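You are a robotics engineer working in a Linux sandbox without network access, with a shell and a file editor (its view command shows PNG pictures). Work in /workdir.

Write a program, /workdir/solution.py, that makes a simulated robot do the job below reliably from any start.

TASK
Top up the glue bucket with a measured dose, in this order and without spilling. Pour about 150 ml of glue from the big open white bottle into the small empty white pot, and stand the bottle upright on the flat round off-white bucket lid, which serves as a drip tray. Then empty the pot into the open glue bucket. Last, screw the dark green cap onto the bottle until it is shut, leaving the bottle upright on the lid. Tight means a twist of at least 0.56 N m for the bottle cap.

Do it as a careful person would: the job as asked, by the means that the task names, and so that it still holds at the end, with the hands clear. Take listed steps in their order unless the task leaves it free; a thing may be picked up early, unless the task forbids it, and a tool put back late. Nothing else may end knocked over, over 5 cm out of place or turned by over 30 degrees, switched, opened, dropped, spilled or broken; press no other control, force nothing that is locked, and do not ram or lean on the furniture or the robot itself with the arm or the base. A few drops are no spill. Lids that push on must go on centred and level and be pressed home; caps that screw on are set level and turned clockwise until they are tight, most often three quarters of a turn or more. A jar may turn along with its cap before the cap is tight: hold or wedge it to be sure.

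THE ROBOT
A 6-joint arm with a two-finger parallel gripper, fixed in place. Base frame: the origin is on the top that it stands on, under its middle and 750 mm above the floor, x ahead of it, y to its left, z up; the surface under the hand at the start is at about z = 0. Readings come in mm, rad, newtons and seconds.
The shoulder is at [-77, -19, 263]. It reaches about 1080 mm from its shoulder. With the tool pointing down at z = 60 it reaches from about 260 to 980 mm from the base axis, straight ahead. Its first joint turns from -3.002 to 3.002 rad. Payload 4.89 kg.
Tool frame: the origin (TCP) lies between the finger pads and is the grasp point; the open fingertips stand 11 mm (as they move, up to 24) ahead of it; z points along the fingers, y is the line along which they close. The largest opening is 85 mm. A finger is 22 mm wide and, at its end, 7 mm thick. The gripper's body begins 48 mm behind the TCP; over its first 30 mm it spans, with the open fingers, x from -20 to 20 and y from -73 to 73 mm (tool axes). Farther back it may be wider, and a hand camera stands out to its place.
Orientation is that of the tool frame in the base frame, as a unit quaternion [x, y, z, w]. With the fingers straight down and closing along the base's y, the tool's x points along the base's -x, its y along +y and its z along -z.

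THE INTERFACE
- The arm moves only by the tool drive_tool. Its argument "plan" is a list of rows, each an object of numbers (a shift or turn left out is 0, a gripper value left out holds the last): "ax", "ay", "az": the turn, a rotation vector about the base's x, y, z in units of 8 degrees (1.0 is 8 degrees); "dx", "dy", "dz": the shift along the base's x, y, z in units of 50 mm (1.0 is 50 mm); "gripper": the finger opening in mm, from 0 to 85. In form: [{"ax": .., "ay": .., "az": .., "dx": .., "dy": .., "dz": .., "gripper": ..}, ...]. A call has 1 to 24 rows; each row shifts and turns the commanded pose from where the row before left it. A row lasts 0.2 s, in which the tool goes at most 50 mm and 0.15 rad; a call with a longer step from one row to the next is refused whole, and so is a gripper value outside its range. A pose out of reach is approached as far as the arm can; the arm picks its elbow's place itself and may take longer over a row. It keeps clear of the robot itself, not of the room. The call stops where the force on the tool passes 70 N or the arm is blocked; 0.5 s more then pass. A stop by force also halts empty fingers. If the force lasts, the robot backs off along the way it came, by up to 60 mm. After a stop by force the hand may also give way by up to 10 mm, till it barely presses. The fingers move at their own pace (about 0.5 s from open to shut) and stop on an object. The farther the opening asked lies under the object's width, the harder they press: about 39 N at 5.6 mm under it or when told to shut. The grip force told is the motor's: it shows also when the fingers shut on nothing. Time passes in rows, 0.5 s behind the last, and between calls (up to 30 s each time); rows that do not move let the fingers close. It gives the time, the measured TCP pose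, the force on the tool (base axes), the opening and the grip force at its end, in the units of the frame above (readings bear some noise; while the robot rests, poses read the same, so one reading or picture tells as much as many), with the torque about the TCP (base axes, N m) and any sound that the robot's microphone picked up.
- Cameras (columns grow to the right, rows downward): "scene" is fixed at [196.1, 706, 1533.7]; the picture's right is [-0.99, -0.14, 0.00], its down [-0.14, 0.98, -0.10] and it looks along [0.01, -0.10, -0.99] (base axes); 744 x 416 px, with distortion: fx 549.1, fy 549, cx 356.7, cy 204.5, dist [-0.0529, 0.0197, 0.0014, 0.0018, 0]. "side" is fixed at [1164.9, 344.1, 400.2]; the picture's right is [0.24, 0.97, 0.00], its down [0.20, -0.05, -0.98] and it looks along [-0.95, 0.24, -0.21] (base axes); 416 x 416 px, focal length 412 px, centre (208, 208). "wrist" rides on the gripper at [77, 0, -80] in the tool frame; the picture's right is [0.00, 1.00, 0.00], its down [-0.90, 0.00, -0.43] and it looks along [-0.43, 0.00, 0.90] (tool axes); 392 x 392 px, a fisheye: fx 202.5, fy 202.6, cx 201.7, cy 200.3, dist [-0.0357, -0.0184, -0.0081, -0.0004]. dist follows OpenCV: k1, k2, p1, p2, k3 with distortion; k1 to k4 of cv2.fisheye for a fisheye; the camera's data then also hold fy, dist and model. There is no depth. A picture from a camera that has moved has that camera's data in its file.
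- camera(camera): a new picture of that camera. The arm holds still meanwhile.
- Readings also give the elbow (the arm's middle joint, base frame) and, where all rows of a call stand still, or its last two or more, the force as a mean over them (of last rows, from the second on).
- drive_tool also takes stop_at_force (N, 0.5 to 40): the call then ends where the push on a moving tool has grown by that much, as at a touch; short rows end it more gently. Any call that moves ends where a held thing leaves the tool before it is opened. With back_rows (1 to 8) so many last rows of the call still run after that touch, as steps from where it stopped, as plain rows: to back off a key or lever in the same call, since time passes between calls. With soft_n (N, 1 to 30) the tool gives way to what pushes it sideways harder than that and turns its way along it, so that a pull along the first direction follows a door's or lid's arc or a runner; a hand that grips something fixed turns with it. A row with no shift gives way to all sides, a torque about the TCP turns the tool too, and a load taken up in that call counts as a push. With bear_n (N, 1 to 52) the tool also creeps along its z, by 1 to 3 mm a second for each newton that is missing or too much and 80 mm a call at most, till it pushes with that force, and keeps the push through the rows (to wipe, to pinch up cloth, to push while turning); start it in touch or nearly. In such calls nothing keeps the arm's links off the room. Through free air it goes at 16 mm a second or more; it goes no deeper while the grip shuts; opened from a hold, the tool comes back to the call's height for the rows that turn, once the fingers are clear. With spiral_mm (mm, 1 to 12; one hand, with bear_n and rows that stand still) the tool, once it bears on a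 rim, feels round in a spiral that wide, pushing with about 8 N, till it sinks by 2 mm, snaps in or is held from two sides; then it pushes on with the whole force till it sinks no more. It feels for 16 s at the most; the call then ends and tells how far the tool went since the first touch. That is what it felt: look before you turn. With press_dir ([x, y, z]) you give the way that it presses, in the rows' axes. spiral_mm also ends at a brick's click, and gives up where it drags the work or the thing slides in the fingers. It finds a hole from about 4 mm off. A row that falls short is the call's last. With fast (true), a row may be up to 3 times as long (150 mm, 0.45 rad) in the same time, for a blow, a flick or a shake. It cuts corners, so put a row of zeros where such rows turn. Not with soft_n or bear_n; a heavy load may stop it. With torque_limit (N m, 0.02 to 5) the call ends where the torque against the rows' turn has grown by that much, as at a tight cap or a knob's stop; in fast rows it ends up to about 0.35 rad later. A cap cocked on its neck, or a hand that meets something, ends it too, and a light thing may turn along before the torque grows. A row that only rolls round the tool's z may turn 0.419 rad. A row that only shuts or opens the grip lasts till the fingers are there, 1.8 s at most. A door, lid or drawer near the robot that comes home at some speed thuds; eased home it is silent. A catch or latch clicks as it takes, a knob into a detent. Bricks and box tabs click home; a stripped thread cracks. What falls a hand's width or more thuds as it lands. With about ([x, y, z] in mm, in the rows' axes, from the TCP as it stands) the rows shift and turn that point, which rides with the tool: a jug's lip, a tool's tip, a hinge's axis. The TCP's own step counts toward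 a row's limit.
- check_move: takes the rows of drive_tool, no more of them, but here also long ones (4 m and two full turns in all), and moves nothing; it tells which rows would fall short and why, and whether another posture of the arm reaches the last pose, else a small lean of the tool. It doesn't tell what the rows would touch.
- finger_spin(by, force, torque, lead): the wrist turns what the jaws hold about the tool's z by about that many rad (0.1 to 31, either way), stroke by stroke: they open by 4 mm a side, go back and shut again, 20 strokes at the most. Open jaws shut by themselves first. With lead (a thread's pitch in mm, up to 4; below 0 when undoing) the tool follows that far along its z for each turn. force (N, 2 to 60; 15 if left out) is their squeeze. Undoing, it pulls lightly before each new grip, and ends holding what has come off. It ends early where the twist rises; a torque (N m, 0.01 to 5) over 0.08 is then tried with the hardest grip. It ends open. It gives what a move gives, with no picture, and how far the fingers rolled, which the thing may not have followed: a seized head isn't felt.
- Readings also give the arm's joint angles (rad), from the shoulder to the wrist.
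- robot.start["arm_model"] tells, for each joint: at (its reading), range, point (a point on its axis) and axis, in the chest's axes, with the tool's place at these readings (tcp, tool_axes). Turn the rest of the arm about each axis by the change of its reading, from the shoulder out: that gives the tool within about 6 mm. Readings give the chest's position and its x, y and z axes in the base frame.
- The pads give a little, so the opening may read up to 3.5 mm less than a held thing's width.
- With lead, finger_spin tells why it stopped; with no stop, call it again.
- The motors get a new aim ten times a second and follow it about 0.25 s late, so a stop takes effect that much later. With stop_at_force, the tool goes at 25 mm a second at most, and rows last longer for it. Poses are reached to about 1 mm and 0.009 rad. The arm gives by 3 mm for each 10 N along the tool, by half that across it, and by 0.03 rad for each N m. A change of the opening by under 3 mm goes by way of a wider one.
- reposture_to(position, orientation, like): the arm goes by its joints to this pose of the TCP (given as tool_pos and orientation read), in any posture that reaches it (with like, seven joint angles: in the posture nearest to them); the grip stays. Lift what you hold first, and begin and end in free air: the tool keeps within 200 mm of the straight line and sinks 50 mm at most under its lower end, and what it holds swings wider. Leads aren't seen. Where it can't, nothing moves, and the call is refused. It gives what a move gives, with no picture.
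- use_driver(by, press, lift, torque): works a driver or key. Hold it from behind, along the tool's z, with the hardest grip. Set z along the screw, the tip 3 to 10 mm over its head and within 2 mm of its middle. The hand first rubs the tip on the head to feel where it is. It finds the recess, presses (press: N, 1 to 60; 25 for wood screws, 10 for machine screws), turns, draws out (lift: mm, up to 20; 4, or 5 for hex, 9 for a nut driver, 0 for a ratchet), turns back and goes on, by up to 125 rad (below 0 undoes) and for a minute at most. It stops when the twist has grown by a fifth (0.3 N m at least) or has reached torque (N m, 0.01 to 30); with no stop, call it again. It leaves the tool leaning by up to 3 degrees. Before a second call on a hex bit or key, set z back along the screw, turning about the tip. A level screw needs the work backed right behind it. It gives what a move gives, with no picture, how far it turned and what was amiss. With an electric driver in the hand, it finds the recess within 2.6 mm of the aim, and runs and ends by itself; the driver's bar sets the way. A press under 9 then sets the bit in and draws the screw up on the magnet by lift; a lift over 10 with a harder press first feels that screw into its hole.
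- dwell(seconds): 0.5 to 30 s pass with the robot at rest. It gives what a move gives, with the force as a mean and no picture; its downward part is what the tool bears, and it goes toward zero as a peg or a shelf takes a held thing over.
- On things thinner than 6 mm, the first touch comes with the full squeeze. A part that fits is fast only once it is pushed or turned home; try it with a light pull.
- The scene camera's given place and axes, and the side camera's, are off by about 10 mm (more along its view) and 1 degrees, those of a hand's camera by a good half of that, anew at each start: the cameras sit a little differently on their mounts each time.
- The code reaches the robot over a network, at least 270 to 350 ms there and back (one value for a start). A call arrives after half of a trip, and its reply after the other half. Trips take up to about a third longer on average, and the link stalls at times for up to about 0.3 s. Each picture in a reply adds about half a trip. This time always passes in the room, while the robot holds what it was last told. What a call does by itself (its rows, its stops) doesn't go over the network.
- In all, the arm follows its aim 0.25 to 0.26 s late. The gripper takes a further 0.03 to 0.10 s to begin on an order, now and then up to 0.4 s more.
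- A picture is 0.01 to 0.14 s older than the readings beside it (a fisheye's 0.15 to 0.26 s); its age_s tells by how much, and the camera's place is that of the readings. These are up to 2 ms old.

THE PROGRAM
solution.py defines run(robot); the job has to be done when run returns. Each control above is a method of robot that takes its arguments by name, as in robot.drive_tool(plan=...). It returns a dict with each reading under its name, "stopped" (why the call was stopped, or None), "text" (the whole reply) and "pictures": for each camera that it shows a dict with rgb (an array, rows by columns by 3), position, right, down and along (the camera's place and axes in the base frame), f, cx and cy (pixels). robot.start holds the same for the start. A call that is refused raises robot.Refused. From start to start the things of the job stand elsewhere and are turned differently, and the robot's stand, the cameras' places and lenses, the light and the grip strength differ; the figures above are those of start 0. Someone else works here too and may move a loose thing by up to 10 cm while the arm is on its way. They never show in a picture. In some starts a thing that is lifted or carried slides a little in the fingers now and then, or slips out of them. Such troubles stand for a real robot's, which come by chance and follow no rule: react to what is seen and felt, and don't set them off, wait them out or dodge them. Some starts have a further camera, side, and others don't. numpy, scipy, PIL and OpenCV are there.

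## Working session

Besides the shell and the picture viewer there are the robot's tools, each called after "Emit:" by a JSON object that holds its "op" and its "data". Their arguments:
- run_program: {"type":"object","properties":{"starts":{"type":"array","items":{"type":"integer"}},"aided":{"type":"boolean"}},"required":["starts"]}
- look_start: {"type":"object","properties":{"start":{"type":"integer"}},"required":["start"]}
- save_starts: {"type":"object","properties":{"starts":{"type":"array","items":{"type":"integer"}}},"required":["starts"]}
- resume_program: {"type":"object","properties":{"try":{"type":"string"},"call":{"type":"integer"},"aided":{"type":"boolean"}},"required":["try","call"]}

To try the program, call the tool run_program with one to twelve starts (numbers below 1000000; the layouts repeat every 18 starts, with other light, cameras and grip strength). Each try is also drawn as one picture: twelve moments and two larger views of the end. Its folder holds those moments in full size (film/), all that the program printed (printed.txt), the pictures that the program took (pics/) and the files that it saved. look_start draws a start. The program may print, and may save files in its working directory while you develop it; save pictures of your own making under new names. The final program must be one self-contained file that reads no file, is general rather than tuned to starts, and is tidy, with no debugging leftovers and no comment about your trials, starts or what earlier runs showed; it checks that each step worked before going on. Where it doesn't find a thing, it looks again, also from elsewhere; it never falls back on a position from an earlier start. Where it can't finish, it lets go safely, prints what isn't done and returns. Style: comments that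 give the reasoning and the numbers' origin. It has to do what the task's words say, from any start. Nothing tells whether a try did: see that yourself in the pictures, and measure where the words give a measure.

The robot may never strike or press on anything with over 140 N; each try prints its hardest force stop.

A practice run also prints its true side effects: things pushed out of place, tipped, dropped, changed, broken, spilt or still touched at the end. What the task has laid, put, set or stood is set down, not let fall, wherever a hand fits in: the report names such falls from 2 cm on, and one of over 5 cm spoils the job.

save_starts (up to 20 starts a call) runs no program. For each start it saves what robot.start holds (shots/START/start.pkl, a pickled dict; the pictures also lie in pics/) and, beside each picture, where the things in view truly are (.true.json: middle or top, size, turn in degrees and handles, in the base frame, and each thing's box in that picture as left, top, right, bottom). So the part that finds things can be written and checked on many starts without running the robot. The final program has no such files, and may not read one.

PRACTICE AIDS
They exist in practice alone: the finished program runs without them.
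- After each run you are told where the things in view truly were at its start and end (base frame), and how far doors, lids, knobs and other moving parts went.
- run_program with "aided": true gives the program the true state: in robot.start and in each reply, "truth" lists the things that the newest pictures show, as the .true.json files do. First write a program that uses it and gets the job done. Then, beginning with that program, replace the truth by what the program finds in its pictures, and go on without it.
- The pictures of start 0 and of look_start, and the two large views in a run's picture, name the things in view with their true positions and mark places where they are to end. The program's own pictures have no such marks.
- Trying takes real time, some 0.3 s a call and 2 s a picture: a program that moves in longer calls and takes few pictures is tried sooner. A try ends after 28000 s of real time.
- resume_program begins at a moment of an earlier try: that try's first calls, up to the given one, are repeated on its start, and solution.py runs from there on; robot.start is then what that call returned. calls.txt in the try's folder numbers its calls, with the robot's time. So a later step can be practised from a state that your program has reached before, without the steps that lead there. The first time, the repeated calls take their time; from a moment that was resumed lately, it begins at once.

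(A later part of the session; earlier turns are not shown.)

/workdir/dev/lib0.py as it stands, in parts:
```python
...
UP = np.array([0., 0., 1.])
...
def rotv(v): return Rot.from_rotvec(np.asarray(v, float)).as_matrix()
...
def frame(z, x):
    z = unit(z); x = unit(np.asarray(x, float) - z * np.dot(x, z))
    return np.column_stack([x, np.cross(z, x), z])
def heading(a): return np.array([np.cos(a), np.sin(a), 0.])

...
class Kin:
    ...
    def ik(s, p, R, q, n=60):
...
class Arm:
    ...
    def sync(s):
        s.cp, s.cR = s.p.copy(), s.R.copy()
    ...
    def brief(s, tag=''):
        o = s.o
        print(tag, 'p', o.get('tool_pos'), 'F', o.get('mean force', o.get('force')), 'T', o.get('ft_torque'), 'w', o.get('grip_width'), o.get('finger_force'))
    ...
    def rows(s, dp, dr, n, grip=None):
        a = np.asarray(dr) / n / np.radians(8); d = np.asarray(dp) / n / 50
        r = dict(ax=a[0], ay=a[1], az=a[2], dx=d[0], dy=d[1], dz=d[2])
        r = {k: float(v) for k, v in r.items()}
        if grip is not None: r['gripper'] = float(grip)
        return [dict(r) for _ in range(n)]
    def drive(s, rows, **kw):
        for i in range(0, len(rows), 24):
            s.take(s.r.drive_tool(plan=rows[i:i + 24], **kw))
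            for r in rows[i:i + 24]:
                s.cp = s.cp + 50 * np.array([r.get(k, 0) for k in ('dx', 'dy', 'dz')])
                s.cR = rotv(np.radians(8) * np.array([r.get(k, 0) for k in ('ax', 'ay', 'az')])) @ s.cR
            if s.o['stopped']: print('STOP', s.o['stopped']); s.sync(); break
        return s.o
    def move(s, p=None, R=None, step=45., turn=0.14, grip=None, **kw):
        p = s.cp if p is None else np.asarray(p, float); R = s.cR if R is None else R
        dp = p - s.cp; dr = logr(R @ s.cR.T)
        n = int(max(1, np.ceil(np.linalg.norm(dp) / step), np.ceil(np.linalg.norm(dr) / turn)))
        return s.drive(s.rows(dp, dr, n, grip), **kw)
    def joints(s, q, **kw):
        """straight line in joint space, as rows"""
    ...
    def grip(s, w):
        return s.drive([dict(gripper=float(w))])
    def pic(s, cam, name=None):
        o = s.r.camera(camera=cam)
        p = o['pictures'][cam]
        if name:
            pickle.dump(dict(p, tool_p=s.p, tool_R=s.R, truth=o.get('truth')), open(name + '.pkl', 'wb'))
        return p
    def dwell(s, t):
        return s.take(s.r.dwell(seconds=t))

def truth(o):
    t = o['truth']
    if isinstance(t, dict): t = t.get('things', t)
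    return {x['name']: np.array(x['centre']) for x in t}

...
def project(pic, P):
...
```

View /workdir/pics/z.png

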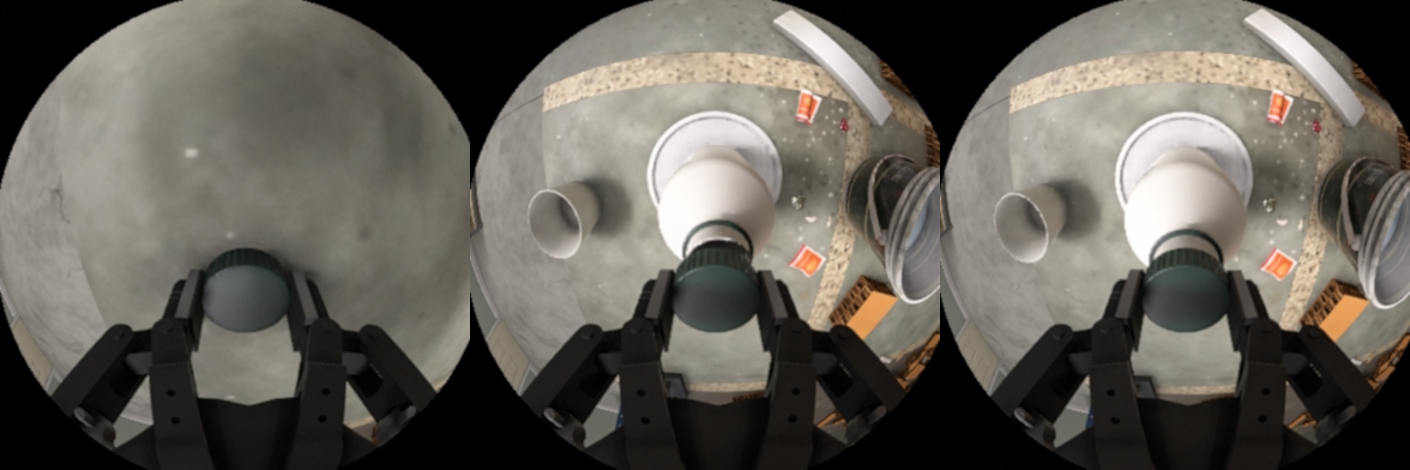

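```bash
cd /workdir/dev; sed -n 18,30p ../runs/005_start16/calls.txt; cat > e5.py <<'E'
def run(robot):
    A = Arm(robot)
    c = np.array([519, 180, 0.])
    def st():
        return [(x['name'][-6:], x['centre'], x['yaw']) for x in robot.camera(camera='side')['truth'] if 'bottle' in x['name'] or 'lid' in x['name']]
    R0 = A.R.copy()
    A.move(c + 257 * UP, frame([0, 0, -1], R0[:, 0]), step=5); R0 = A.cR.copy()
    for push in (0, 15, 25, 35, 45):
        A.grip(0); A.brief('grip')
        if push:
            A.drive([{}] * 5, bear_n=push); A.sync(); A.brief('bear %d' % push)
        for k in range(3):
            kw = dict(bear_n=push) if push else {}
            A.drive(A.rows(np.zeros(3), -UP * 0.25, 4), **kw); A.brief('  turn'); print('   ', A.o['text'].split('\n')[-1], A.q[5])
        print(st())
        A.grip(70); A.sync(); A.move(c + 257 * UP, R0)
E
cat lib0.py e5.py > ../solution.py
```

```text
18 35.8 s drive_tool
19 37.3 s drive_tool
20 38.6 s dwell
21 39.0 s camera
22 41.1 s drive_tool
23 42.4 s dwell
24 42.8 s camera
25 73.1 s finger_spin
26 73.5 s camera
27 113.7 s finger_spin
28 114.0 s camera
29 116.5 s finger_spin
30 116.9 s camera
```

Emit:
{"op": "resume_program", "data": {"try": "005_start16", "call": 25, "aided": true}}

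```text
start 16: the program ran to its end; ended at 140 s after 40 calls; force stops 0; side effects: none; picture: runs/006_start16/film.png
truly, at the start (base frame, mm): glue refill bottle middle [707.0, 140.0, 119.0], turned 18.0 degrees; glue pot middle [559.0, -57.0, 45.0], turned 105.0 degrees; bucket lid middle [520.0, 180.0, 5.0], turned 0.0 degrees; glue bucket middle [531.0, 477.0, 95.0], turned 8.0 degrees
truly, at the end (base frame, mm): glue refill bottle middle [522.0, 181.0, 128.0], turned 113.0 degrees; glue pot middle [559.0, -57.0, 45.0], turned 105.0 degrees; bucket lid middle [520.0, 181.0, 4.0], turned -3.0 degrees; glue bucket middle [531.0, 477.0, 95.0], turned 8.0 degrees; bottle cap middle [522.0, 181.0, 243.0], turned 54.0 degrees; foil scrap middle [554.0, 315.0, 3.0], turned 0.0 degrees; empty sachet middle [398.0, 318.0, 5.0], its own corners [[420.0, 299.0, 0.0], [428.0, 324.0, 1.0], [379.0, 342.0, 4.0], [369.0, 308.0, 0.0]], 76% lying open; paper scrap middle [582.0, 342.0, 2.0], turned 0.0 degrees; paper scrap middle [685.0, 247.0, 2.0], turned 0.0 degrees; paper scrap middle [584.0, 379.0, 2.0], turned 0.0 degrees; paper scrap middle [717.0, 269.0, 2.0], turned 0.0 degrees; bucket handle middle [478.0, 470.0, 94.0], turned to -135.0 degrees (shut -135.0, open 135.0); empty sachet middle [666.0, 352.0, 4.0], its own corners [[630.0, 338.0, 0.0], [670.0, 313.0, 3.0], [694.0, 360.0, 1.0], [661.0, 391.0, 0.0]], 95% lying open; wrapper scrap middle [415.0, 386.0, 3.0], turned 0.0 degrees; foam strip middle [306.0, 374.0, 14.0]
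truly, parts that move: bucket handle turns from -135 (shut) to 135 (open) degrees: -135 at the start, -135 to -135 on the way, -135 at the end
 -1.0), ('le cap', [520.0, 180.0, 242.0], 174.0)]
grip p [518.7, 179.4, 250.8] F [0.71, -0.19, 1.86] T [0.01, 0.0, 0.01] w 43.0 35.7
bear 25 p [519.7, 179.6, 250.4] F [-1.85, -0.73, 21.44] T [0.01, 0.28, 0.02] w 43.0 36.1
  turn p [519.9, 179.6, 250.4] F [-0.2, -1.1, 23.6] T [-0.03, 0.24, 0.32] w 43.0 35.5
    chest axes: [[1.0, 0.0, 0.0004], [0.0, 1.0, 0.0002], [-0.0004, -0.0002, 1.0]] 2.066
  turn p [520.2, 179.8, 250.4] F [-0.2, -1.2, 23.3] T [-0.03, 0.08, 0.3] w 43.0 36.3
    chest axes: [[1.0, 0.0, 0.0004], [0.0, 1.0, 0.0001], [-0.0004, -0.0001, 1.0]] 2.314
  turn p [520.8, 179.1, 250.3] F [1.3, -0.1, 23.3] T [-0.04, 0.04, 0.27] w 43.0 35.6
    chest axes: [[1.0, 0.0, 0.0004], [0.0, 1.0, 0.0001], [-0.0004, -0.0001, 1.0]] 2.566
[('bottle', [521.0, 179.0, 128.0], -171.0), ('et lid', [521.0, 180.0, 4.0], -1.0), ('le cap', [521.0, 179.0, 242.0], 132.0)]
grip p [518.1, 180.7, 247.3] F [1.31, -0.12, 1.95] T [-0.02, -0.01, 0.01] w 42.6 35.4
bear 35 p [519.8, 180.6, 246.4] F [0.85, -1.49, 27.34] T [-0.02, 0.24, 0.04] w 42.6 35.7
  turn p [519.7, 180.6, 246.2] F [1.4, 0.3, 35.2] T [-0.08, 0.08, 0.4] w 42.6 36.4
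    chest axes: [[1.0, 0.0, 0.0006], [0.0, 1.0, 0.0002], [-0.0006, -0.0002, 1.0]] 2.063
  turn p [519.7, 180.8, 246.1] F [1.5, -0.2, 34.6] T [-0.09, 0.1, 0.41] w 42.6 35.6
    chest axes: [[1.0, 0.0, 0.0006], [0.0, 1.0, 0.0002], [-0.0006, -0.0002, 1.0]] 2.316
  turn p [519.7, 180.8, 245.9] F [1.9, 0.8, 33.9] T [-0.03, 0.02, 0.45] w 42.6 35.8
    chest axes: [[1.0, 0.0, 0.0006], [0.0, 1.0, 0.0002], [-0.0006, -0.0002, 1.0]] 2.564
[('bottle', [519.0, 180.0, 128.0], 149.0), ('et lid', [520.0, 181.0, 4.0], -2.0), ('le cap', [519.0, 180.0, 242.0], 90.0)]
grip p [517.2, 180.2, 242.5] F [1.69, -0.21, 0.14] T [-0.03, -0.12, -0.02] w 43.2 36.3
bear 45 p [518.9, 180.4, 241.6] F [-1.97, -0.73, 32.71] T [-0.04, 0.28, -0.01] w 43.2 36.3
  turn p [519.7, 180.9, 240.6] F [-1.7, -0.2, 45.0] T [0.06, 0.22, 0.56] w 43.2 35.7
    chest axes: [[1.0, 0.0, 0.0008], [0.0, 1.0, 0.0003], [-0.0008, -0.0003, 1.0]] 2.068
  turn p [520.3, 181.0, 239.7] F [-0.9, -0.3, 45.3] T [0.05, 0.1, 0.45] w 43.2 35.7
    chest axes: [[1.0, 0.0, 0.0008], [0.0, 1.0, 0.0003], [-0.0008, -0.0003, 1.0]] 2.323
  turn p [520.2, 180.5, 239.4] F [-0.2, -0.2, 47.0] T [-0.11, 0.07, 0.47] w 43.2 35.6
    chest axes: [[1.0, 0.0, 0.0008], [0.0, 1.0, 0.0003], [-0.0008, -0.0003, 1.0]] 2.564
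[('bottle', [521.0, 181.0, 127.0], 113.0), ('et lid', [520.0, 181.0, 4.0], -3.0), ('le cap', [521.0, 181.0, 242.0], 54.0)]
```

```bash
cd /workdir; cat runs/006_start16/printed.txt | cut -c1-250
```

```text
grip p [519.4, 179.7, 256.9] F [-0.36, -0.07, 1.7] T [-0.01, 0.01, -0.03] w 43.3 35.7
  turn p [519.4, 179.8, 256.9] F [-0.3, 0.5, 0.2] T [-0.04, -0.02, 0.12] w 43.3 35.7
    chest axes: [[1.0, 0.0, 0.0], [0.0, 1.0, 0.0], [0.0, 0.0, 1.0]] 2.061
  turn p [519.0, 179.9, 256.9] F [-0.1, -0.1, -0.4] T [0.0, -0.03, 0.07] w 43.3 35.9
    chest axes: [[1.0, 0.0, 0.0], [0.0, 1.0, 0.0], [0.0, 0.0, 1.0]] 2.314
  turn p [519.1, 179.3, 256.9] F [0.0, -1.1, -0.1] T [-0.06, -0.08, 0.03] w 43.3 35.4
    chest axes: [[1.0, 0.0, 0.0], [0.0, 1.0, 0.0], [0.0, 0.0, 1.0]] 2.566
[('bottle', [519.0, 179.0, 128.0], -91.0), ('et lid', [520.0, 180.0, 4.0], 0.0), ('le cap', [519.0, 179.0, 243.0], -143.0)]
grip p [519.7, 179.9, 256.9] F [-0.25, -0.08, 0.43] T [0.01, -0.02, 0.0] w 43.2 36.0
bear 15 p [520.9, 180.0, 256.8] F [-1.98, -0.25, 13.97] T [0.05, 0.18, 0.04] w 43.2 35.2
  turn p [520.9, 180.1, 256.8] F [0.4, -0.2, 13.8] T [0.17, 0.24, 0.21] w 43.2 35.6
    chest axes: [[1.0, 0.0, 0.0003], [0.0, 1.0, 0.0001], [-0.0003, -0.0001, 1.0]] 2.063
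  turn p [520.1, 180.7, 256.9] F [-1.0, 0.0, 14.3] T [0.32, 0.19, 0.19] w 43.2 36.2
    chest axes: [[1.0, 0.0, 0.0003], [0.0, 1.0, 0.0001], [-0.0003, -0.0001, 1.0]] 2.311
  turn p [520.3, 180.4, 257.0] F [-1.7, -0.1, 16.8] T [0.21, 0.16, 0.23] w 43.2 35.5
    chest axes: [[1.0, 0.0, 0.0003], [0.0, 1.0, 0.0001], [-0.0003, -0.0001, 1.0]] 2.559
[('bottle', [520.0, 180.0, 128.0], -132.0), ('et lid', [520.0, 180.0, 4.0], -1.0), ('le cap', [520.0, 180.0, 242.0], 174.0)]
grip p [518.7, 179.4, 250.8] F [0.71, -0.19, 1.86] T [0.01, 0.0, 0.01] w 43.0 35.7
bear 25 p [519.7, 179.6, 250.4] F [-1.85, -0.73, 21.44] T [0.01, 0.28, 0.02] w 43.0 36.1
  turn p [519.9, 179.6, 250.4] F [-0.2, -1.1, 23.6] T [-0.03, 0.24, 0.32] w 43.0 35.5
    chest axes: [[1.0, 0.0, 0.0004], [0.0, 1.0, 0.0002], [-0.0004, -0.0002, 1.0]] 2.066
  turn p [520.2, 179.8, 250.4] F [-0.2, -1.2, 23.3] T [-0.03, 0.08, 0.3] w 43.0 36.3
    chest axes: [[1.0, 0.0, 0.0004], [0.0, 1.0, 0.0001], [-0.0004, -0.0001, 1.0]] 2.314
  turn p [520.8, 179.1, 250.3] F [1.3, -0.1, 23.3] T [-0.04, 0.04, 0.27] w 43.0 35.6
    chest axes: [[1.0, 0.0, 0.0004], [0.0, 1.0, 0.0001], [-0.0004, -0.0001, 1.0]] 2.566
[('bottle', [521.0, 179.0, 128.0], -171.0), ('et lid', [521.0, 180.0, 4.0], -1.0), ('le cap', [521.0, 179.0, 242.0], 132.0)]
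grip p [518.1, 180.7, 247.3] F [1.31, -0.12, 1.95] T [-0.02, -0.01, 0.01] w 42.6 35.4
bear 35 p [519.8, 180.6, 246.4] F [0.85, -1.49, 27.34] T [-0.02, 0.24, 0.04] w 42.6 35.7
  turn p [519.7, 180.6, 246.2] F [1.4, 0.3, 35.2] T [-0.08, 0.08, 0.4] w 42.6 36.4
    chest axes: [[1.0, 0.0, 0.0006], [0.0, 1.0, 0.0002], [-0.0006, -0.0002, 1.0]] 2.063
  turn p [519.7, 180.8, 246.1] F [1.5, -0.2, 34.6] T [-0.09, 0.1, 0.41] w 42.6 35.6
    chest axes: [[1.0, 0.0, 0.0006], [0.0, 1.0, 0.0002], [-0.0006, -0.0002, 1.0]] 2.316
  turn p [519.7, 180.8, 245.9] F [1.9, 0.8, 33.9] T [-0.03, 0.02, 0.45] w 42.6 35.8
    chest axes: [[1.0, 0.0, 0.0006], [0.0, 1.0, 0.0002], [-0.0006, -0.0002, 1.0]] 2.564
[('bottle', [519.0, 180.0, 128.0], 149.0), ('et lid', [520.0, 181.0, 4.0], -2.0), ('le cap', [519.0, 180.0, 242.0], 90.0)]
grip p [517.2, 180.2, 242.5] F [1.69, -0.21, 0.14] T [-0.03, -0.12, -0.02] w 43.2 36.3
bear 45 p [518.9, 180.4, 241.6] F [-1.97, -0.73, 32.71] T [-0.04, 0.28, -0.01] w 43.2 36.3
  turn p [519.7, 180.9, 240.6] F [-1.7, -0.2, 45.0] T [0.06, 0.22, 0.56] w 43.2 35.7
    chest axes: [[1.0, 0.0, 0.0008], [0.0, 1.0, 0.0003], [-0.0008, -0.0003, 1.0]] 2.068
  turn p [520.3, 181.0, 239.7] F [-0.9, -0.3, 45.3] T [0.05, 0.1, 0.45] w 43.2 35.7
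    chest axes: [[1.0, 0.0, 0.0008], [0.0, 1.0, 0.0003], [-0.0008, -0.0003, 1.0]] 2.323
  turn p [520.2, 180.5, 239.4] F [-0.2, -0.2, 47.0] T [-0.11, 0.07, 0.47] w 43.2 35.6
    chest axes: [[1.0, 0.0, 0.0008], [0.0, 1.0, 0.0003], [-0.0008, -0.0003, 1.0]] 2.564
[('bottle', [521.0, 181.0, 127.0], 113.0), ('et lid', [520.0, 181.0, 4.0], -3.0), ('le cap', [521.0, 181.0, 242.0], 54.0)]
```

```bash
cd /workdir/dev; cat > e6.py <<'E'
def run(robot):
    A = Arm(robot)
    c = np.array([519, 180, 0.])
    def st():
        return [(x['name'][-6:], x['centre'], x['yaw']) for x in robot.camera(camera='side')['truth'] if 'bottle' in x['name'] or 'lid' in x['name']]
    def press(F):
        for k in range(8):
            f = A.o.get('mean force', A.o['force'])[2]
            if abs(F - f) < 1.5: break
            d = np.clip((F - f) * 0.27, -3, 6)
            A.drive(A.rows(-UP * d, np.zeros(3), 2) + [{}] * 3); A.brief('   press')
    R0 = frame([0, 0, -1], A.R[:, 0])
    A.move(c + 290 * UP, R0, grip=24); A.dwell(1)
    A.move(c + 274 * UP, step=4); A.brief('tips'); A.pic('wrist', 'tips')
    press(64)
    for k in range(4):
        A.drive(A.rows(np.zeros(3), -UP * 0.2, 3)); A.brief('  turn')
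    print(st()); A.pic('wrist', 'tips2')
    A.move(c + 290 * UP, step=8); A.move(c + 290 * UP, R0, grip=70); print(st())
    A.move(c + 252 * UP, step=8); A.grip(0); A.brief('pinch')
    press(62)
    for k in range(4):
        A.drive(A.rows(np.zeros(3), -UP * 0.2, 3)); A.brief('  turn')
    print(st())
    A.move(c + 252 * UP, step=8); A.grip(70); A.move(c + 252 * UP, R0); A.grip(0)
    # the same on the bench
    A.move(c + 262 * UP, step=4); d = np.array([700, 140, 0.]); A.move(d + 262 * UP, step=15); A.move(d + 243 * UP, step=4); A.brief('bench')
    press(25)
    for k in range(3):
        A.drive(A.rows(np.zeros(3), -UP * 0.2, 3)); A.brief('  turn')
    print(st())
E
cat lib0.py e6.py > ../solution.py
```

```text
(no output)
```

Emit:
{"op": "resume_program", "data": {"try": "005_start16", "call": 25, "aided": true}}

```text
start 16: the program ran to its end; ended at 158 s after 51 calls; force stops 0; side effects: glue bottle/cap is still touched; picture: runs/007_start16/film.png
truly, at the start (base frame, mm): glue refill bottle middle [707.0, 140.0, 119.0], turned 18.0 degrees; glue pot middle [559.0, -57.0, 45.0], turned 105.0 degrees; bucket lid middle [520.0, 180.0, 5.0], turned 0.0 degrees; glue bucket middle [531.0, 477.0, 95.0], turned 8.0 degrees
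truly, at the end (base frame, mm): glue refill bottle middle [703.0, 140.0, 119.0], turned -162.0 degrees; glue pot middle [559.0, -57.0, 45.0], turned 105.0 degrees; bucket lid middle [524.0, 180.0, 5.0], turned -2.0 degrees; glue bucket middle [531.0, 477.0, 95.0], turned 8.0 degrees; bottle cap middle [703.0, 140.0, 234.0], turned 138.0 degrees; paper scrap middle [717.0, 269.0, 2.0], turned 0.0 degrees; empty sachet middle [666.0, 352.0, 4.0], its own corners [[630.0, 338.0, 0.0], [670.0, 313.0, 3.0], [694.0, 360.0, 1.0], [661.0, 391.0, 0.0]], 95% lying open; foil scrap middle [554.0, 315.0, 3.0], turned 0.0 degrees; paper scrap middle [582.0, 342.0, 2.0], turned 0.0 degrees; paper scrap middle [584.0, 379.0, 2.0], turned 0.0 degrees; empty sachet middle [398.0, 318.0, 5.0], its own corners [[420.0, 299.0, 0.0], [428.0, 324.0, 1.0], [379.0, 342.0, 4.0], [369.0, 308.0, 0.0]], 76% lying open; bucket handle middle [478.0, 470.0, 94.0], turned to -135.0 degrees (shut -135.0, open 135.0); skew-cut two-ply offcut middle [781.0, 517.0, 30.0], turned -108.0 degrees; wrapper scrap middle [415.0, 386.0, 3.0], turned 0.0 degrees
truly, parts that move: bucket handle turns from -135 (shut) to 135 (open) degrees: -135 at the start, -135 to -135 on the way, -135 at the end
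urn p [522.7, 179.8, 251.5] F [0.2, 0.3, 36.8] T [-0.04, 0.21, 0.38] w 43.0 35.6
  turn p [522.7, 179.8, 251.2] F [-0.7, 0.0, 37.2] T [-0.05, 0.17, 0.36] w 43.0 36.1
[('bottle', [522.0, 180.0, 128.0], -82.0), ('et lid', [522.0, 180.0, 4.0], -1.0), ('le cap', [522.0, 180.0, 242.0], -141.0)]
[('bottle', [517.0, 180.0, 128.0], -83.0), ('et lid', [522.0, 180.0, 4.0], -1.0), ('le cap', [518.0, 180.0, 243.0], -143.0)]
pinch p [518.6, 179.7, 251.8] F [-0.72, 0.15, 1.97] T [-0.01, 0.0, 0.01] w 43.0 35.4
   press p [519.3, 180.0, 251.7] F [-1.98, -1.16, 14.94] T [0.07, 0.0, 0.01] w 43.0 35.6
   press p [519.7, 180.4, 251.2] F [-3.31, -0.81, 28.28] T [-0.1, -0.19, 0.02] w 43.0 36.3
   press p [520.6, 180.2, 248.4] F [-5.66, 0.28, 37.16] T [0.01, 0.04, 0.07] w 43.0 35.0
   press p [521.3, 180.0, 241.0] F [-3.06, 0.65, 33.61] T [0.05, 0.27, 0.0] w 42.9 35.5
   press p [522.0, 179.9, 240.8] F [-3.81, 0.48, 44.97] T [0.0, 0.44, -0.03] w 42.9 35.4
   press p [522.0, 179.8, 240.3] F [-3.19, 0.69, 56.21] T [-0.01, 0.59, -0.01] w 42.9 35.5
   press p [522.4, 179.9, 240.2] F [-2.8, 0.06, 56.47] T [-0.01, 0.6, 0.02] w 42.9 36.1
   press p [522.6, 179.9, 240.1] F [-2.61, -0.08, 60.92] T [0.03, 0.64, -0.01] w 42.9 35.7
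  turn p [523.8, 179.5, 239.8] F [-1.0, -0.5, 60.5] T [-0.08, 0.45, 0.59] w 42.9 35.9
  turn p [523.2, 179.7, 239.7] F [-2.8, -1.5, 60.5] T [0.0, 0.4, 0.58] w 43.6 35.8
  turn p [523.1, 179.5, 239.6] F [-0.1, -0.5, 61.2] T [-0.07, 0.32, 0.51] w 43.6 36.1
  turn p [523.6, 179.6, 239.6] F [-2.0, 0.2, 61.1] T [-0.1, 0.21, 0.52] w 43.6 36.0
[('bottle', [524.0, 180.0, 127.0], -128.0), ('et lid', [524.0, 180.0, 4.0], -2.0), ('le cap', [524.0, 180.0, 242.0], 173.0)]
bench p [700.4, 139.5, 243.1] F [0.1, 0.3, -10.7] T [-0.01, 0.04, 0.0] w 43.4 35.4
   press p [700.4, 139.2, 243.1] F [1.1, -1.17, 4.5] T [0.0, -0.02, 0.03] w 43.4 35.4
   press p [701.0, 139.2, 242.6] F [-0.99, -1.09, 14.52] T [0.05, 0.29, -0.01] w 43.4 36.2
   press p [701.1, 139.2, 242.6] F [-2.61, -1.08, 20.84] T [0.04, 0.4, 0.01] w 43.4 35.7
   press p [701.1, 139.3, 242.6] F [-3.87, -0.94, 24.96] T [0.02, 0.38, 0.02] w 43.4 35.8
  turn p [702.4, 139.4, 242.7] F [-1.3, -0.1, 21.8] T [-0.07, 0.12, 0.33] w 43.4 35.5
  turn p [702.5, 139.7, 242.7] F [0.0, 1.2, 21.7] T [-0.08, 0.06, 0.41] w 43.4 35.2
  turn p [702.2, 139.4, 242.7] F [0.8, -0.1, 21.2] T [-0.06, 0.12, 0.34] w 43.4 35.6
[('bottle', [703.0, 140.0, 119.0], -162.0), ('et lid', [524.0, 180.0, 5.0], -2.0), ('le cap', [703.0, 140.0, 234.0], 138.0)]
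```

```bash
cd /workdir; head -c 3000 runs/007_start16/printed.txt | cut -c1-250
```

```text
tips p [519.0, 179.6, 273.5] F [0.1, 1.1, -11.6] T [-0.02, -0.02, 0.0] w 43.6 35.6
   press p [519.0, 179.6, 269.1] F [-0.43, 0.35, -6.89] T [0.01, 0.03, 0.0] w 43.6 36.4
   press p [519.7, 180.3, 268.8] F [-2.19, 0.99, 8.38] T [-0.04, 0.15, -0.01] w 43.6 36.4
   press p [520.0, 180.5, 268.6] F [-2.77, 0.56, 19.7] T [-0.01, 0.64, -0.04] w 43.6 35.1
   press p [520.6, 180.1, 268.6] F [-4.41, 1.71, 33.57] T [0.01, 0.65, 0.01] w 43.6 35.6
   press p [521.1, 180.2, 267.9] F [-6.78, 0.94, 47.19] T [0.03, 0.19, -0.02] w 43.6 36.0
   press p [522.3, 180.0, 266.6] F [-7.63, 0.85, 55.56] T [-0.01, 0.37, -0.06] w 43.6 36.5
   press p [522.4, 179.7, 258.9] F [-3.98, 1.22, 42.69] T [-0.04, 0.19, -0.06] w 43.0 35.7
   press p [522.5, 179.9, 253.5] F [-2.56, 0.12, 44.0] T [-0.02, 0.17, -0.04] w 43.0 36.0
  turn p [522.4, 179.4, 252.4] F [1.2, 0.6, 38.2] T [-0.09, 0.11, 0.37] w 43.0 35.7
  turn p [522.4, 179.6, 251.7] F [-1.2, 1.0, 36.7] T [0.0, 0.04, 0.54] w 43.0 36.1
  turn p [522.7, 179.8, 251.5] F [0.2, 0.3, 36.8] T [-0.04, 0.21, 0.38] w 43.0 35.6
  turn p [522.7, 179.8, 251.2] F [-0.7, 0.0, 37.2] T [-0.05, 0.17, 0.36] w 43.0 36.1
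[('bottle', [522.0, 180.0, 128.0], -82.0), ('et lid', [522.0, 180.0, 4.0], -1.0), ('le cap', [522.0, 180.0, 242.0], -141.0)]
[('bottle', [517.0, 180.0, 128.0], -83.0), ('et lid', [522.0, 180.0, 4.0], -1.0), ('le cap', [518.0, 180.0, 243.0], -143.0)]
pinch p [518.6, 179.7, 251.8] F [-0.72, 0.15, 1.97] T [-0.01, 0.0, 0.01] w 43.0 35.4
   press p [519.3, 180.0, 251.7] F [-1.98, -1.16, 14.94] T [0.07, 0.0, 0.01] w 43.0 35.6
   press p [519.7, 180.4, 251.2] F [-3.31, -0.81, 28.28] T [-0.1, -0.19, 0.02] w 43.0 36.3
   press p [520.6, 180.2, 248.4] F [-5.66, 0.28, 37.16] T [0.01, 0.04, 0.07] w 43.0 35.0
   press p [521.3, 180.0, 241.0] F [-3.06, 0.65, 33.61] T [0.05, 0.27, 0.0] w 42.9 35.5
   press p [522.0, 179.9, 240.8] F [-3.81, 0.48, 44.97] T [0.0, 0.44, -0.03] w 42.9 35.4
   press p [522.0, 179.8, 240.3] F [-3.19, 0.69, 56.21] T [-0.01, 0.59, -0.01] w 42.9 35.5
   press p [522.4, 179.9, 240.2] F [-2.8, 0.06, 56.47] T [-0.01, 0.6, 0.02] w 42.9 36.1
   press p [522.6, 179.9, 240.1] F [-2.61, -0.08, 60.92] T [0.03, 0.64, -0.01] w 42.9 35.7
  turn p [523.8, 179.5, 239.8] F [-1.0, -0.5, 60.5] T [-0.08, 0.45, 0.59] w 42.9 35.9
  turn p [523.2, 179.7, 239.7] F [-2.8, -1.5, 60.5] T [0.0, 0.4, 0.58] w 43.6 35.8
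  turn p [523.1, 179.5, 239.6] F [-0.1, -0.5, 61.2] T [-0.07, 0.32, 0.51] w 43.6 36.1
  turn p [523.6, 179.6, 239.6] F [-2.0, 0.2, 61.1] T [-0.1, 0.21, 0.52] w 43.6 36.0
[('bottle', [524.0, 180.0, 127.0], -128.0), ('et lid', [524.0, 180.0, 4.0], -2.0), ('le cap', [524.0, 180.0, 242.0], 173.0)]
bench p [700.4, 139.5, 243.1] F [0.1, 0.3, -10.7] T [-0.01, 0.04, 0.0] w 43.4 35.4
   press p [700.4, 139.2, 243.1] F [1.1, -1.17, 4.5] T [0.0, -0.02, 0.03] w 43.4 35.4
   press p [701.0, 139.2, 242.6] F [-0.99, -1.09, 14.52] T [0.05, 0.29, -0.01] w 43.4 36.2
   press p [701.1, 139.2, 242.6] F [-2.61, -1.08, 20.84] T [0.04, 0.4, 0.01] w 43.4 35.
```

```bash
cd /workdir/dev; cat > e7.py <<'E'
def run(robot):
    A = Arm(robot)
    c = np.array([519, 180, 0.])
    def st():
        return [(x['name'][-6:], x['centre'], x['yaw']) for x in robot.camera(camera='side')['truth'] if 'bottle' in x['name'] or 'lid' in x['name']]
    def cop():
        F = np.array(A.o.get('mean force', A.o['force'])); T = np.array(A.o['ft_torque']) * 1000
        M = T + np.cross((A.p[2] - 9) * UP, F)
        return np.round([-M[1] / (F[2] + 11), M[0] / (F[2] + 11)])
    def press(F):
        for k in range(8):
            f = np.array(A.o.get('mean force', A.o['force']))
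            if abs(F - f[2]) < 1.5: break
            d = np.clip((F - f[2]) * 0.3, -3, 6)
            A.drive(A.rows(-UP * d + f * [0.15, 0.15, 0], np.zeros(3), 2) + [{}] * 3); A.brief('   press %s' % cop())
    R0 = frame([0, 0, -1], A.R[:, 0])
    for w in (24, 16):
        A.move(c + 290 * UP, R0, step=10); A.grip(w)
        A.move(c + 274 * UP, step=4); A.brief('tips'); A.pic('wrist', 'tips')
        press(65)
        for k in range(6):
            A.drive(A.rows(np.zeros(3), -UP * 0.12, 3)); A.brief('  turn %s' % cop())
        print(st()); A.pic('wrist', 'tips2')
        A.move(c + 290 * UP, step=8); s = st(); print(s); c[:2] = s[0][1][:2]
E
cat lib0.py e7.py > ../solution.py
```

```text
(no output)
```

Emit:
{"op": "resume_program", "data": {"try": "005_start16", "call": 25, "aided": true}}

```text
start 16: the program ran to its end; ended at 134 s after 41 calls; force stops 0; side effects: none; picture: runs/008_start16/film.png
truly, at the start (base frame, mm): glue refill bottle middle [707.0, 140.0, 119.0], turned 18.0 degrees; glue pot middle [559.0, -57.0, 45.0], turned 105.0 degrees; bucket lid middle [520.0, 180.0, 5.0], turned 0.0 degrees; glue bucket middle [531.0, 477.0, 95.0], turned 8.0 degrees
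truly, at the end (base frame, mm): glue refill bottle middle [524.0, 177.0, 128.0], turned -69.0 degrees; glue pot middle [559.0, -57.0, 45.0], turned 105.0 degrees; bucket lid middle [521.0, 180.0, 4.0], turned -2.0 degrees; glue bucket middle [531.0, 477.0, 95.0], turned 8.0 degrees; bottle cap middle [524.0, 177.0, 242.0], turned -135.0 degrees; foil scrap middle [554.0, 315.0, 3.0], turned 0.0 degrees; paper scrap middle [582.0, 342.0, 2.0], turned 0.0 degrees; paper scrap middle [685.0, 247.0, 2.0], turned 0.0 degrees; empty sachet middle [398.0, 318.0, 5.0], its own corners [[420.0, 299.0, 0.0], [428.0, 324.0, 1.0], [379.0, 342.0, 4.0], [369.0, 308.0, 0.0]], 76% lying open; bucket handle middle [478.0, 470.0, 94.0], turned to -135.0 degrees (shut -135.0, open 135.0); paper scrap middle [584.0, 379.0, 2.0], turned 0.0 degrees; paper scrap middle [717.0, 269.0, 2.0], turned 0.0 degrees; empty sachet middle [666.0, 352.0, 4.0], its own corners [[630.0, 338.0, 0.0], [670.0, 313.0, 3.0], [694.0, 360.0, 1.0], [661.0, 391.0, 0.0]], 95% lying open; wrapper scrap middle [415.0, 386.0, 3.0], turned 0.0 degrees; foam strip middle [306.0, 374.0, 14.0]
truly, parts that move: bucket handle turns from -135 (shut) to 135 (open) degrees: -135 at the start, -135 to -135 on the way, -135 at the end
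 -4.] p [520.6, 179.7, 272.9] F [-0.9, 0.3, 63.0] T [-0.2, 0.0, 0.43] w 27.4 14.2
  turn [ 3. -7.] p [520.9, 180.1, 273.0] F [-0.8, 1.0, 63.9] T [-0.23, 0.0, 0.61] w 27.3 12.3
  turn [ 3. -9.] p [522.0, 180.7, 272.7] F [-0.8, 1.4, 62.6] T [-0.29, -0.04, 0.64] w 27.3 12.4
  turn [-10. -14.] p [522.4, 180.2, 272.9] F [3.2, 2.1, 63.0] T [-0.46, -0.14, 0.61] w 26.3 10.7
  turn [-18.  -8.] p [522.9, 180.0, 272.8] F [6.0, 0.3, 60.3] T [-0.52, -0.28, 0.55] w 26.3 9.8
[('bottle', [523.0, 179.0, 128.0], -61.0), ('et lid', [521.0, 180.0, 4.0], -1.0), ('le cap', [523.0, 179.0, 242.0], -127.0)]
STOP stopped in row 6: the held thing left the tool; the commanded pose is now the measured one
[('bottle', [523.0, 179.0, 128.0], -62.0), ('et lid', [521.0, 180.0, 4.0], -1.0), ('le cap', [523.0, 179.0, 242.0], -127.0)]
tips p [522.9, 180.3, 274.6] F [1.4, -0.3, 3.8] T [0.03, -0.03, 0.02] w 15.9 0.3
   press [ 8. -3.] p [523.4, 180.2, 274.1] F [-0.97, 0.36, 16.45] T [0.01, 0.03, 0.01] w 15.9 0.0
   press [15. -5.] p [523.9, 179.9, 273.8] F [-2.8, 0.98, 28.48] T [0.05, 0.15, -0.01] w 16.8 2.0
   press [10.  1.] p [524.1, 180.0, 273.6] F [-3.05, -0.07, 42.43] T [0.04, 0.26, 0.0] w 17.2 3.4
   press [14. -1.] p [524.9, 180.0, 273.7] F [-5.07, 0.33, 56.38] T [-0.01, 0.42, -0.03] w 18.1 5.6
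   press [12. -2.] p [523.7, 180.2, 273.4] F [-3.63, 0.31, 62.41] T [-0.07, 0.08, -0.02] w 18.6 7.3
   press [13. -8.] p [524.0, 179.8, 273.4] F [-3.81, 2.06, 60.62] T [-0.03, 0.06, -0.03] w 18.6 6.5
   press [ 4. -0.] p [523.7, 180.0, 273.5] F [-1.19, -0.14, 64.28] T [-0.06, 0.01, 0.02] w 18.8 9.8
  turn [13. -3.] p [524.1, 180.2, 273.5] F [-3.5, 0.5, 63.3] T [-0.12, -0.01, 0.53] w 18.2 8.5
  turn [-0. -5.] p [524.6, 180.3, 273.2] F [0.8, 0.4, 62.0] T [-0.27, -0.21, 0.51] w 18.2 8.1
  turn [ 3. -5.] p [525.1, 180.6, 273.1] F [-0.1, 0.2, 62.8] T [-0.31, -0.23, 0.5] w 18.2 7.4
  turn [ -7. -18.] p [525.6, 180.4, 273.1] F [3.3, 3.7, 64.1] T [-0.4, -0.31, 0.53] w 17.9 6.8
  turn [-20. -10.] p [526.3, 180.2, 273.0] F [7.0, 0.9, 62.7] T [-0.49, -0.35, 0.5] w 17.9 6.6
  turn [-20.  -8.] p [527.4, 179.6, 273.2] F [7.0, 0.1, 63.8] T [-0.55, -0.36, 0.4] w 17.9 7.1
[('bottle', [525.0, 178.0, 128.0], -68.0), ('et lid', [522.0, 180.0, 4.0], -2.0), ('le cap', [524.0, 177.0, 242.0], -134.0)]
STOP stopped in row 6: the held thing left the tool; the commanded pose is now the measured one
[('bottle', [524.0, 177.0, 128.0], -69.0), ('et lid', [521.0, 180.0, 4.0], -2.0), ('le cap', [524.0, 177.0, 242.0], -135.0)]
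```

```bash
cd /workdir; head -c 1800 runs/008_start16/printed.txt | cut -c1-250
```

```text
tips p [519.1, 179.4, 274.5] F [0.1, 0.2, 1.8] T [-0.02, 0.03, 0.01] w 23.9 0.1
   press [12.  5.] p [519.4, 179.7, 274.0] F [-1.32, -0.58, 14.54] T [-0.03, 0.04, -0.01] w 23.9 0.5
   press [10.  7.] p [520.2, 179.6, 273.6] F [-2.31, -1.05, 28.64] T [-0.01, 0.21, 0.02] w 24.8 2.8
   press [12. -3.] p [520.3, 179.3, 273.4] F [-3.21, 0.56, 39.83] T [-0.02, 0.25, 0.02] w 25.5 5.4
   press [17. -0.] p [520.7, 179.3, 273.1] F [-5.53, 0.0, 54.25] T [-0.03, 0.33, 0.0] w 26.8 9.1
   press [17. -3.] p [520.6, 179.2, 273.0] F [-5.62, 0.73, 60.39] T [-0.03, 0.27, 0.01] w 27.4 11.3
   press [18. -2.] p [520.2, 179.3, 272.9] F [-5.33, 0.4, 64.56] T [-0.08, 0.02, -0.02] w 27.7 11.8
  turn [13. -3.] p [520.5, 179.5, 272.9] F [-3.5, 0.4, 61.3] T [-0.14, -0.02, 0.38] w 27.7 11.4
  turn [ 3. -4.] p [520.6, 179.7, 272.9] F [-0.9, 0.3, 63.0] T [-0.2, 0.0, 0.43] w 27.4 14.2
  turn [ 3. -7.] p [520.9, 180.1, 273.0] F [-0.8, 1.0, 63.9] T [-0.23, 0.0, 0.61] w 27.3 12.3
  turn [ 3. -9.] p [522.0, 180.7, 272.7] F [-0.8, 1.4, 62.6] T [-0.29, -0.04, 0.64] w 27.3 12.4
  turn [-10. -14.] p [522.4, 180.2, 272.9] F [3.2, 2.1, 63.0] T [-0.46, -0.14, 0.61] w 26.3 10.7
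  turn [-18.  -8.] p [522.9, 180.0, 272.8] F [6.0, 0.3, 60.3] T [-0.52, -0.28, 0.55] w 26.3 9.8
[('bottle', [523.0, 179.0, 128.0], -61.0), ('et lid', [521.0, 180.0, 4.0], -1.0), ('le cap', [523.0, 179.0, 242.0], -127.0)]
STOP stopped in row 6: the held thing left the tool; the commanded pose is now the measured one
[('bottle', [523.0, 179.0, 128.0], -62.0), ('et lid', [521.0, 180.0, 4.0], -1.0), ('le cap', [523.0, 179.0, 242.0], -127.0)]
tips p [522.9, 180.3, 274.6] F [1.4, -0.3, 3.8] T [0.03, -0.03, 0.02] w 15.9 0.3
   press [ 8. -3.] p [523.4, 180.2, 274.1] F [-0.97, 0.36, 16.45] T [0.01, 0.03, 0.01] w 15.9 0.0
   press [15. -5.] p [523.
```

```bash
cd /workdir/dev; cat > ortho.py <<'E'
exec(open('lib0.py').read())
import json,glob
from PIL import Image
def load(s):
    st=pickle.load(open(f'../shots/{s}/start.pkl','rb'))
    T={}
    for f in glob.glob(f'../shots/{s}/pics/*.true.json'):
        for t in json.load(open(f))['things']: T[t['name']]=t
    return st,T
def ortho(pic,z,x0,x1,y0,y1,res):
    X,Y=np.meshgrid(np.arange(x0,x1,res),np.arange(y1,y0,-res))
    uv=project(pic,np.c_[X.ravel(),Y.ravel(),np.full(X.size,z)]).reshape(*X.shape,2).astype(np.float32)
    return cv2.remap(pic['rgb'],uv[...,0],uv[...,1],cv2.INTER_LINEAR)
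if __name__=='__main__':
    out=[]
    for s,(x0,y0) in ((2,(-400,-200)),(1,(-100,-800))):
        st,T=load(s); res=1.6
        im=ortho(st['pictures']['scene'],60,x0,x0+1400,y0,y0+1300,res)
        for x in range(x0,x0+1400,100):
            for y in range(y0,y0+1300,100):
                cv2.circle(im,(int((x-x0)/res),int((y0+1300-y)/res)),2,(0,0,255),-1)
                if x%200==0 and y%200==0: cv2.putText(im,f'{x},{y}',(int((x-x0)/res)+3,int((y0+1300-y)/res)),0,0.35,(0,0,255))
        cv2.circle(im,(int((60-x0)/res),int((y0+1300)/res)),8,(255,0,0),2)
        out.append(im)
    Image.fromarray(np.hstack(out)).save('../pics/z.png')
E
python3 ortho.py
```

```text
(no output)
```

View /workdir/pics/z.png

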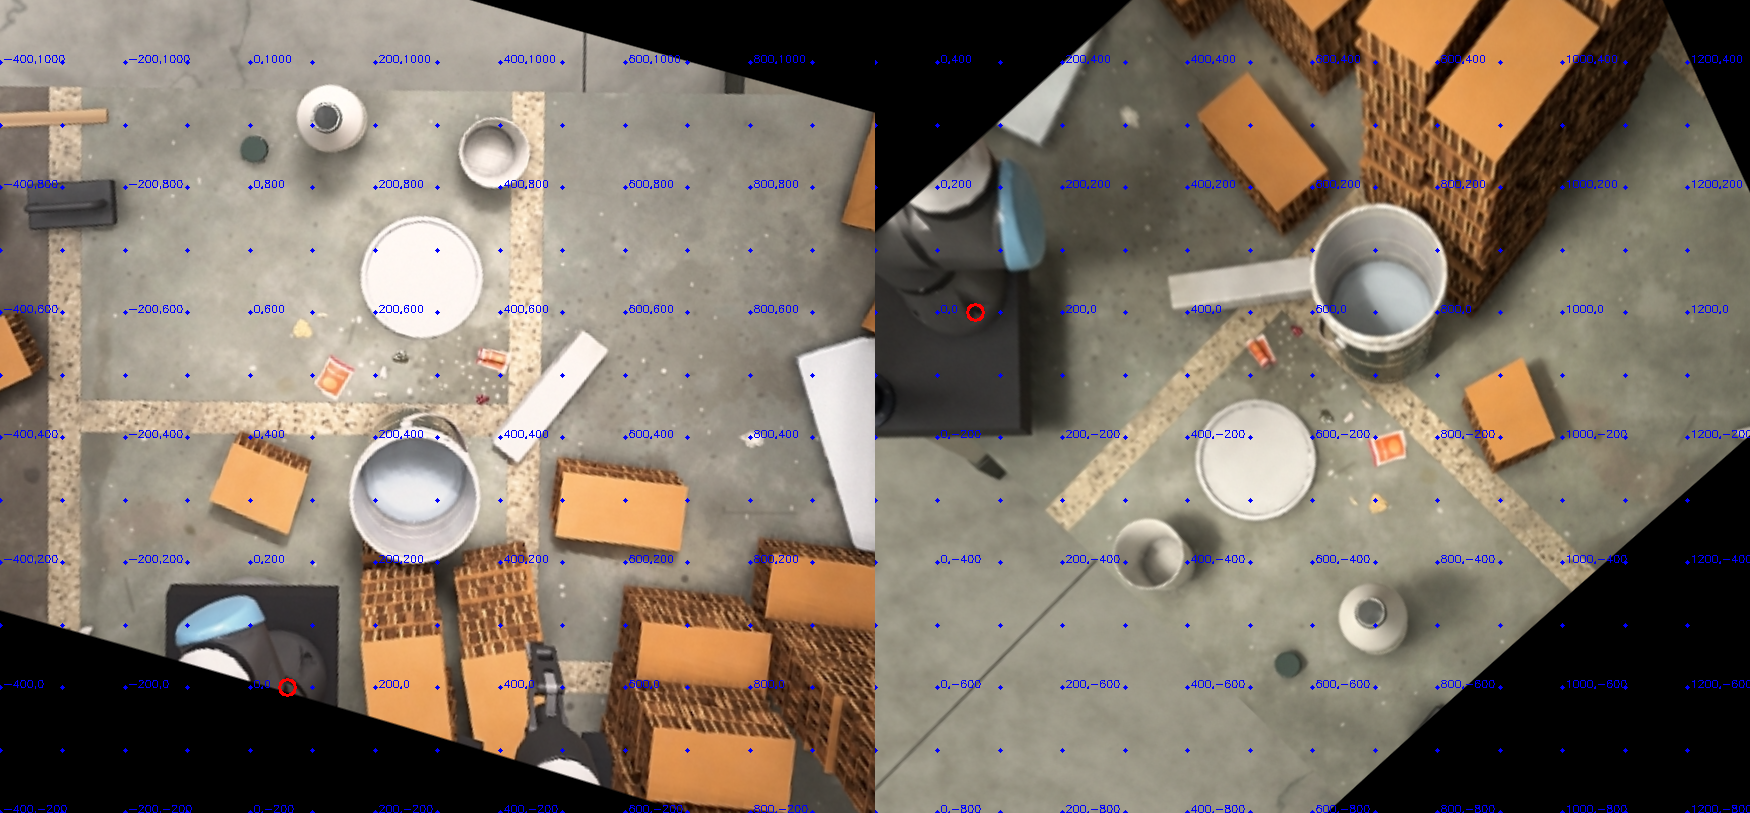

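```bash
cd /workdir/dev; cat >> lib0.py <<'E'

def tip(w): return np.sqrt(57.15 ** 2 - (w / 2 - 5.5) ** 2) - 32.7
def down(a):
    """tool down, camera on the side opposite to heading a"""
    return frame(-UP, -heading(a))
def azim(p): return np.arctan2(p[1], p[0] - 60)
def goto(A, p, R, **kw):
    q = A.kin.ik(np.asarray(p, float), R, A.q)
    assert q is not None, 'ik'
    A.joints(q, **kw); A.move(p, R)
def arc(A, pivot, axis, ang, step, **kw):
    n = int(np.ceil(abs(ang) / step)); Q = rotv(axis * ang / n); p = A.cp.copy(); rows = []
    for k in range(n):
        p1 = pivot + Q @ (p - pivot); rows += A.rows(p1 - p, axis * ang / n, 1); p = p1
    return A.drive(rows, **kw)
def seen(A, *names, cam='scene'):
    return [(x['name'][-8:], x['centre'], x.get('tilt')) for x in A.r.camera(camera=cam)['truth'] if any(n in x['name'] for n in names)]
E
cat > e8.py <<'E'
def run(robot):
    A = Arm(robot)
    T = truth(robot.start)
    b = T['glue refill bottle'] * [1, 1, 0]; pot = T['glue pot'] * [1, 1, 0]
    blk = np.array([12, 315, 0.]); u = heading(np.radians(175))
    stand = blk - 15 * u
    dest = stand + u * (48 + 233 - 30 + 53)
    # bottle
    R = down(azim(b))
    goto(A, [250, 500, 520], down(1.2)); goto(A, b + 330 * UP, R); A.move(b + 240 * UP, step=20); A.grip(0); A.brief('neck')
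    A.move(b + 275 * UP, step=8); A.dwell(5); A.brief('weigh')
    A.move(np.array([80, 470, 275.]), step=20); A.move(np.array([80, 470, 320.]), step=15); A.move(stand + 320 * UP, step=20); A.dwell(2); A.brief('over')
    A.move(stand + 290 * UP, step=2, stop_at_force=9); A.dwell(1); A.brief('down'); print(seen(A, 'refill', 'offcut', cam='wrist'))
    A.grip(85); A.move(stand + 400 * UP); print(seen(A, 'refill', 'offcut', cam='wrist'))
    # pot
    v = -heading(azim(pot) + np.pi / 2); R = down(azim(pot))
    goto(A, pot + 53 * v + 330 * UP, R, ); A.move(pot + 53 * v + 140 * UP, grip=40); A.move(pot + 53 * v + 89 * UP, step=15); A.grip(0); A.brief('pot')
    A.move(pot + 53 * v + 130 * UP, step=10); A.dwell(5); A.brief('weigh pot'); A.pic('wrist', 'pot_held')
    A.move(pot + 53 * v + 250 * UP)
    A.move([100, 620, 250], R); R2 = down(azim(dest)); v2 = R2 @ R.T @ v
    A.move([-150, 550, 250], R2); A.move(dest + 53 * v2 + 250 * UP); A.move(dest + 53 * v2 + 100 * UP); A.move(dest + 53 * v2 + 80 * UP, step=2, stop_at_force=4); A.brief('pot down')
    A.grip(40); A.move(dest + 53 * v2 + 400 * UP); print(dest, seen(A, 'pot', 'refill', 'offcut', cam='wrist'))
E
cat lib0.py e8.py > ../solution.py
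```

```text
(no output)
```

Emit:
{"op": "run_program", "data": {"starts": [2], "aided": true}}

```text
start 2: the program crashed; ended at 4 s after 2 calls; force stops 0; side effects: none; picture: runs/009_start2/film.png
truly, at the start (base frame, mm): glue refill bottle middle [137.0, 880.0, 119.0], turned 99.0 degrees; glue pot middle [390.0, 830.0, 45.0], turned -63.0 degrees; bucket lid middle [280.0, 620.0, 5.0], turned -180.0 degrees; glue bucket middle [269.0, 323.0, 95.0], turned -172.0 degrees; honeycomb pad middle [399.0, 75.0, 314.0], turned -80.0 degrees; honeycomb pad middle [261.0, 93.0, 314.0], turned -83.0 degrees; honeycomb pad middle [404.0, 77.0, 284.0], turned -80.0 degrees; honeycomb pad middle [262.0, 96.0, 284.0], turned -84.0 degrees; honeycomb pad middle [405.0, 77.0, 254.0], turned -80.0 degrees; honeycomb pad middle [260.0, 93.0, 254.0], turned -82.0 degrees; honeycomb pad middle [403.0, 73.0, 224.0], turned -79.0 degrees; honeycomb pad middle [257.0, 94.0, 224.0], turned -83.0 degrees; honeycomb pad middle [408.0, 69.0, 194.0], turned -80.0 degrees; honeycomb pad middle [256.0, 96.0, 194.0], turned -83.0 degrees; honeycomb pad middle [405.0, 75.0, 164.0], turned -80.0 degrees; honeycomb pad middle [457.0, -111.0, 344.0], turned -81.0 degrees
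truly, at the end (base frame, mm): glue refill bottle middle [137.0, 880.0, 119.0], turned 99.0 degrees; glue pot middle [390.0, 830.0, 45.0], turned -63.0 degrees; bucket lid middle [280.0, 620.0, 5.0], turned -180.0 degrees; glue bucket middle [269.0, 323.0, 95.0], turned -172.0 degrees
Traceback (most recent call last):
  File "solution.py", line 162, in run
    goto(A, [250, 500, 520], down(1.2)); goto(A, b + 330 * UP, R); A.move(b + 240 * UP, step=20); A.grip(0); A.brief('neck')
                                         ~~~~^^^^^^^^^^^^^^^^^^^^
  File "solution.py", line 144, in goto
    assert q is not None, 'ik'
           ^^^^^^^^^^^^^
AssertionError: ik
```

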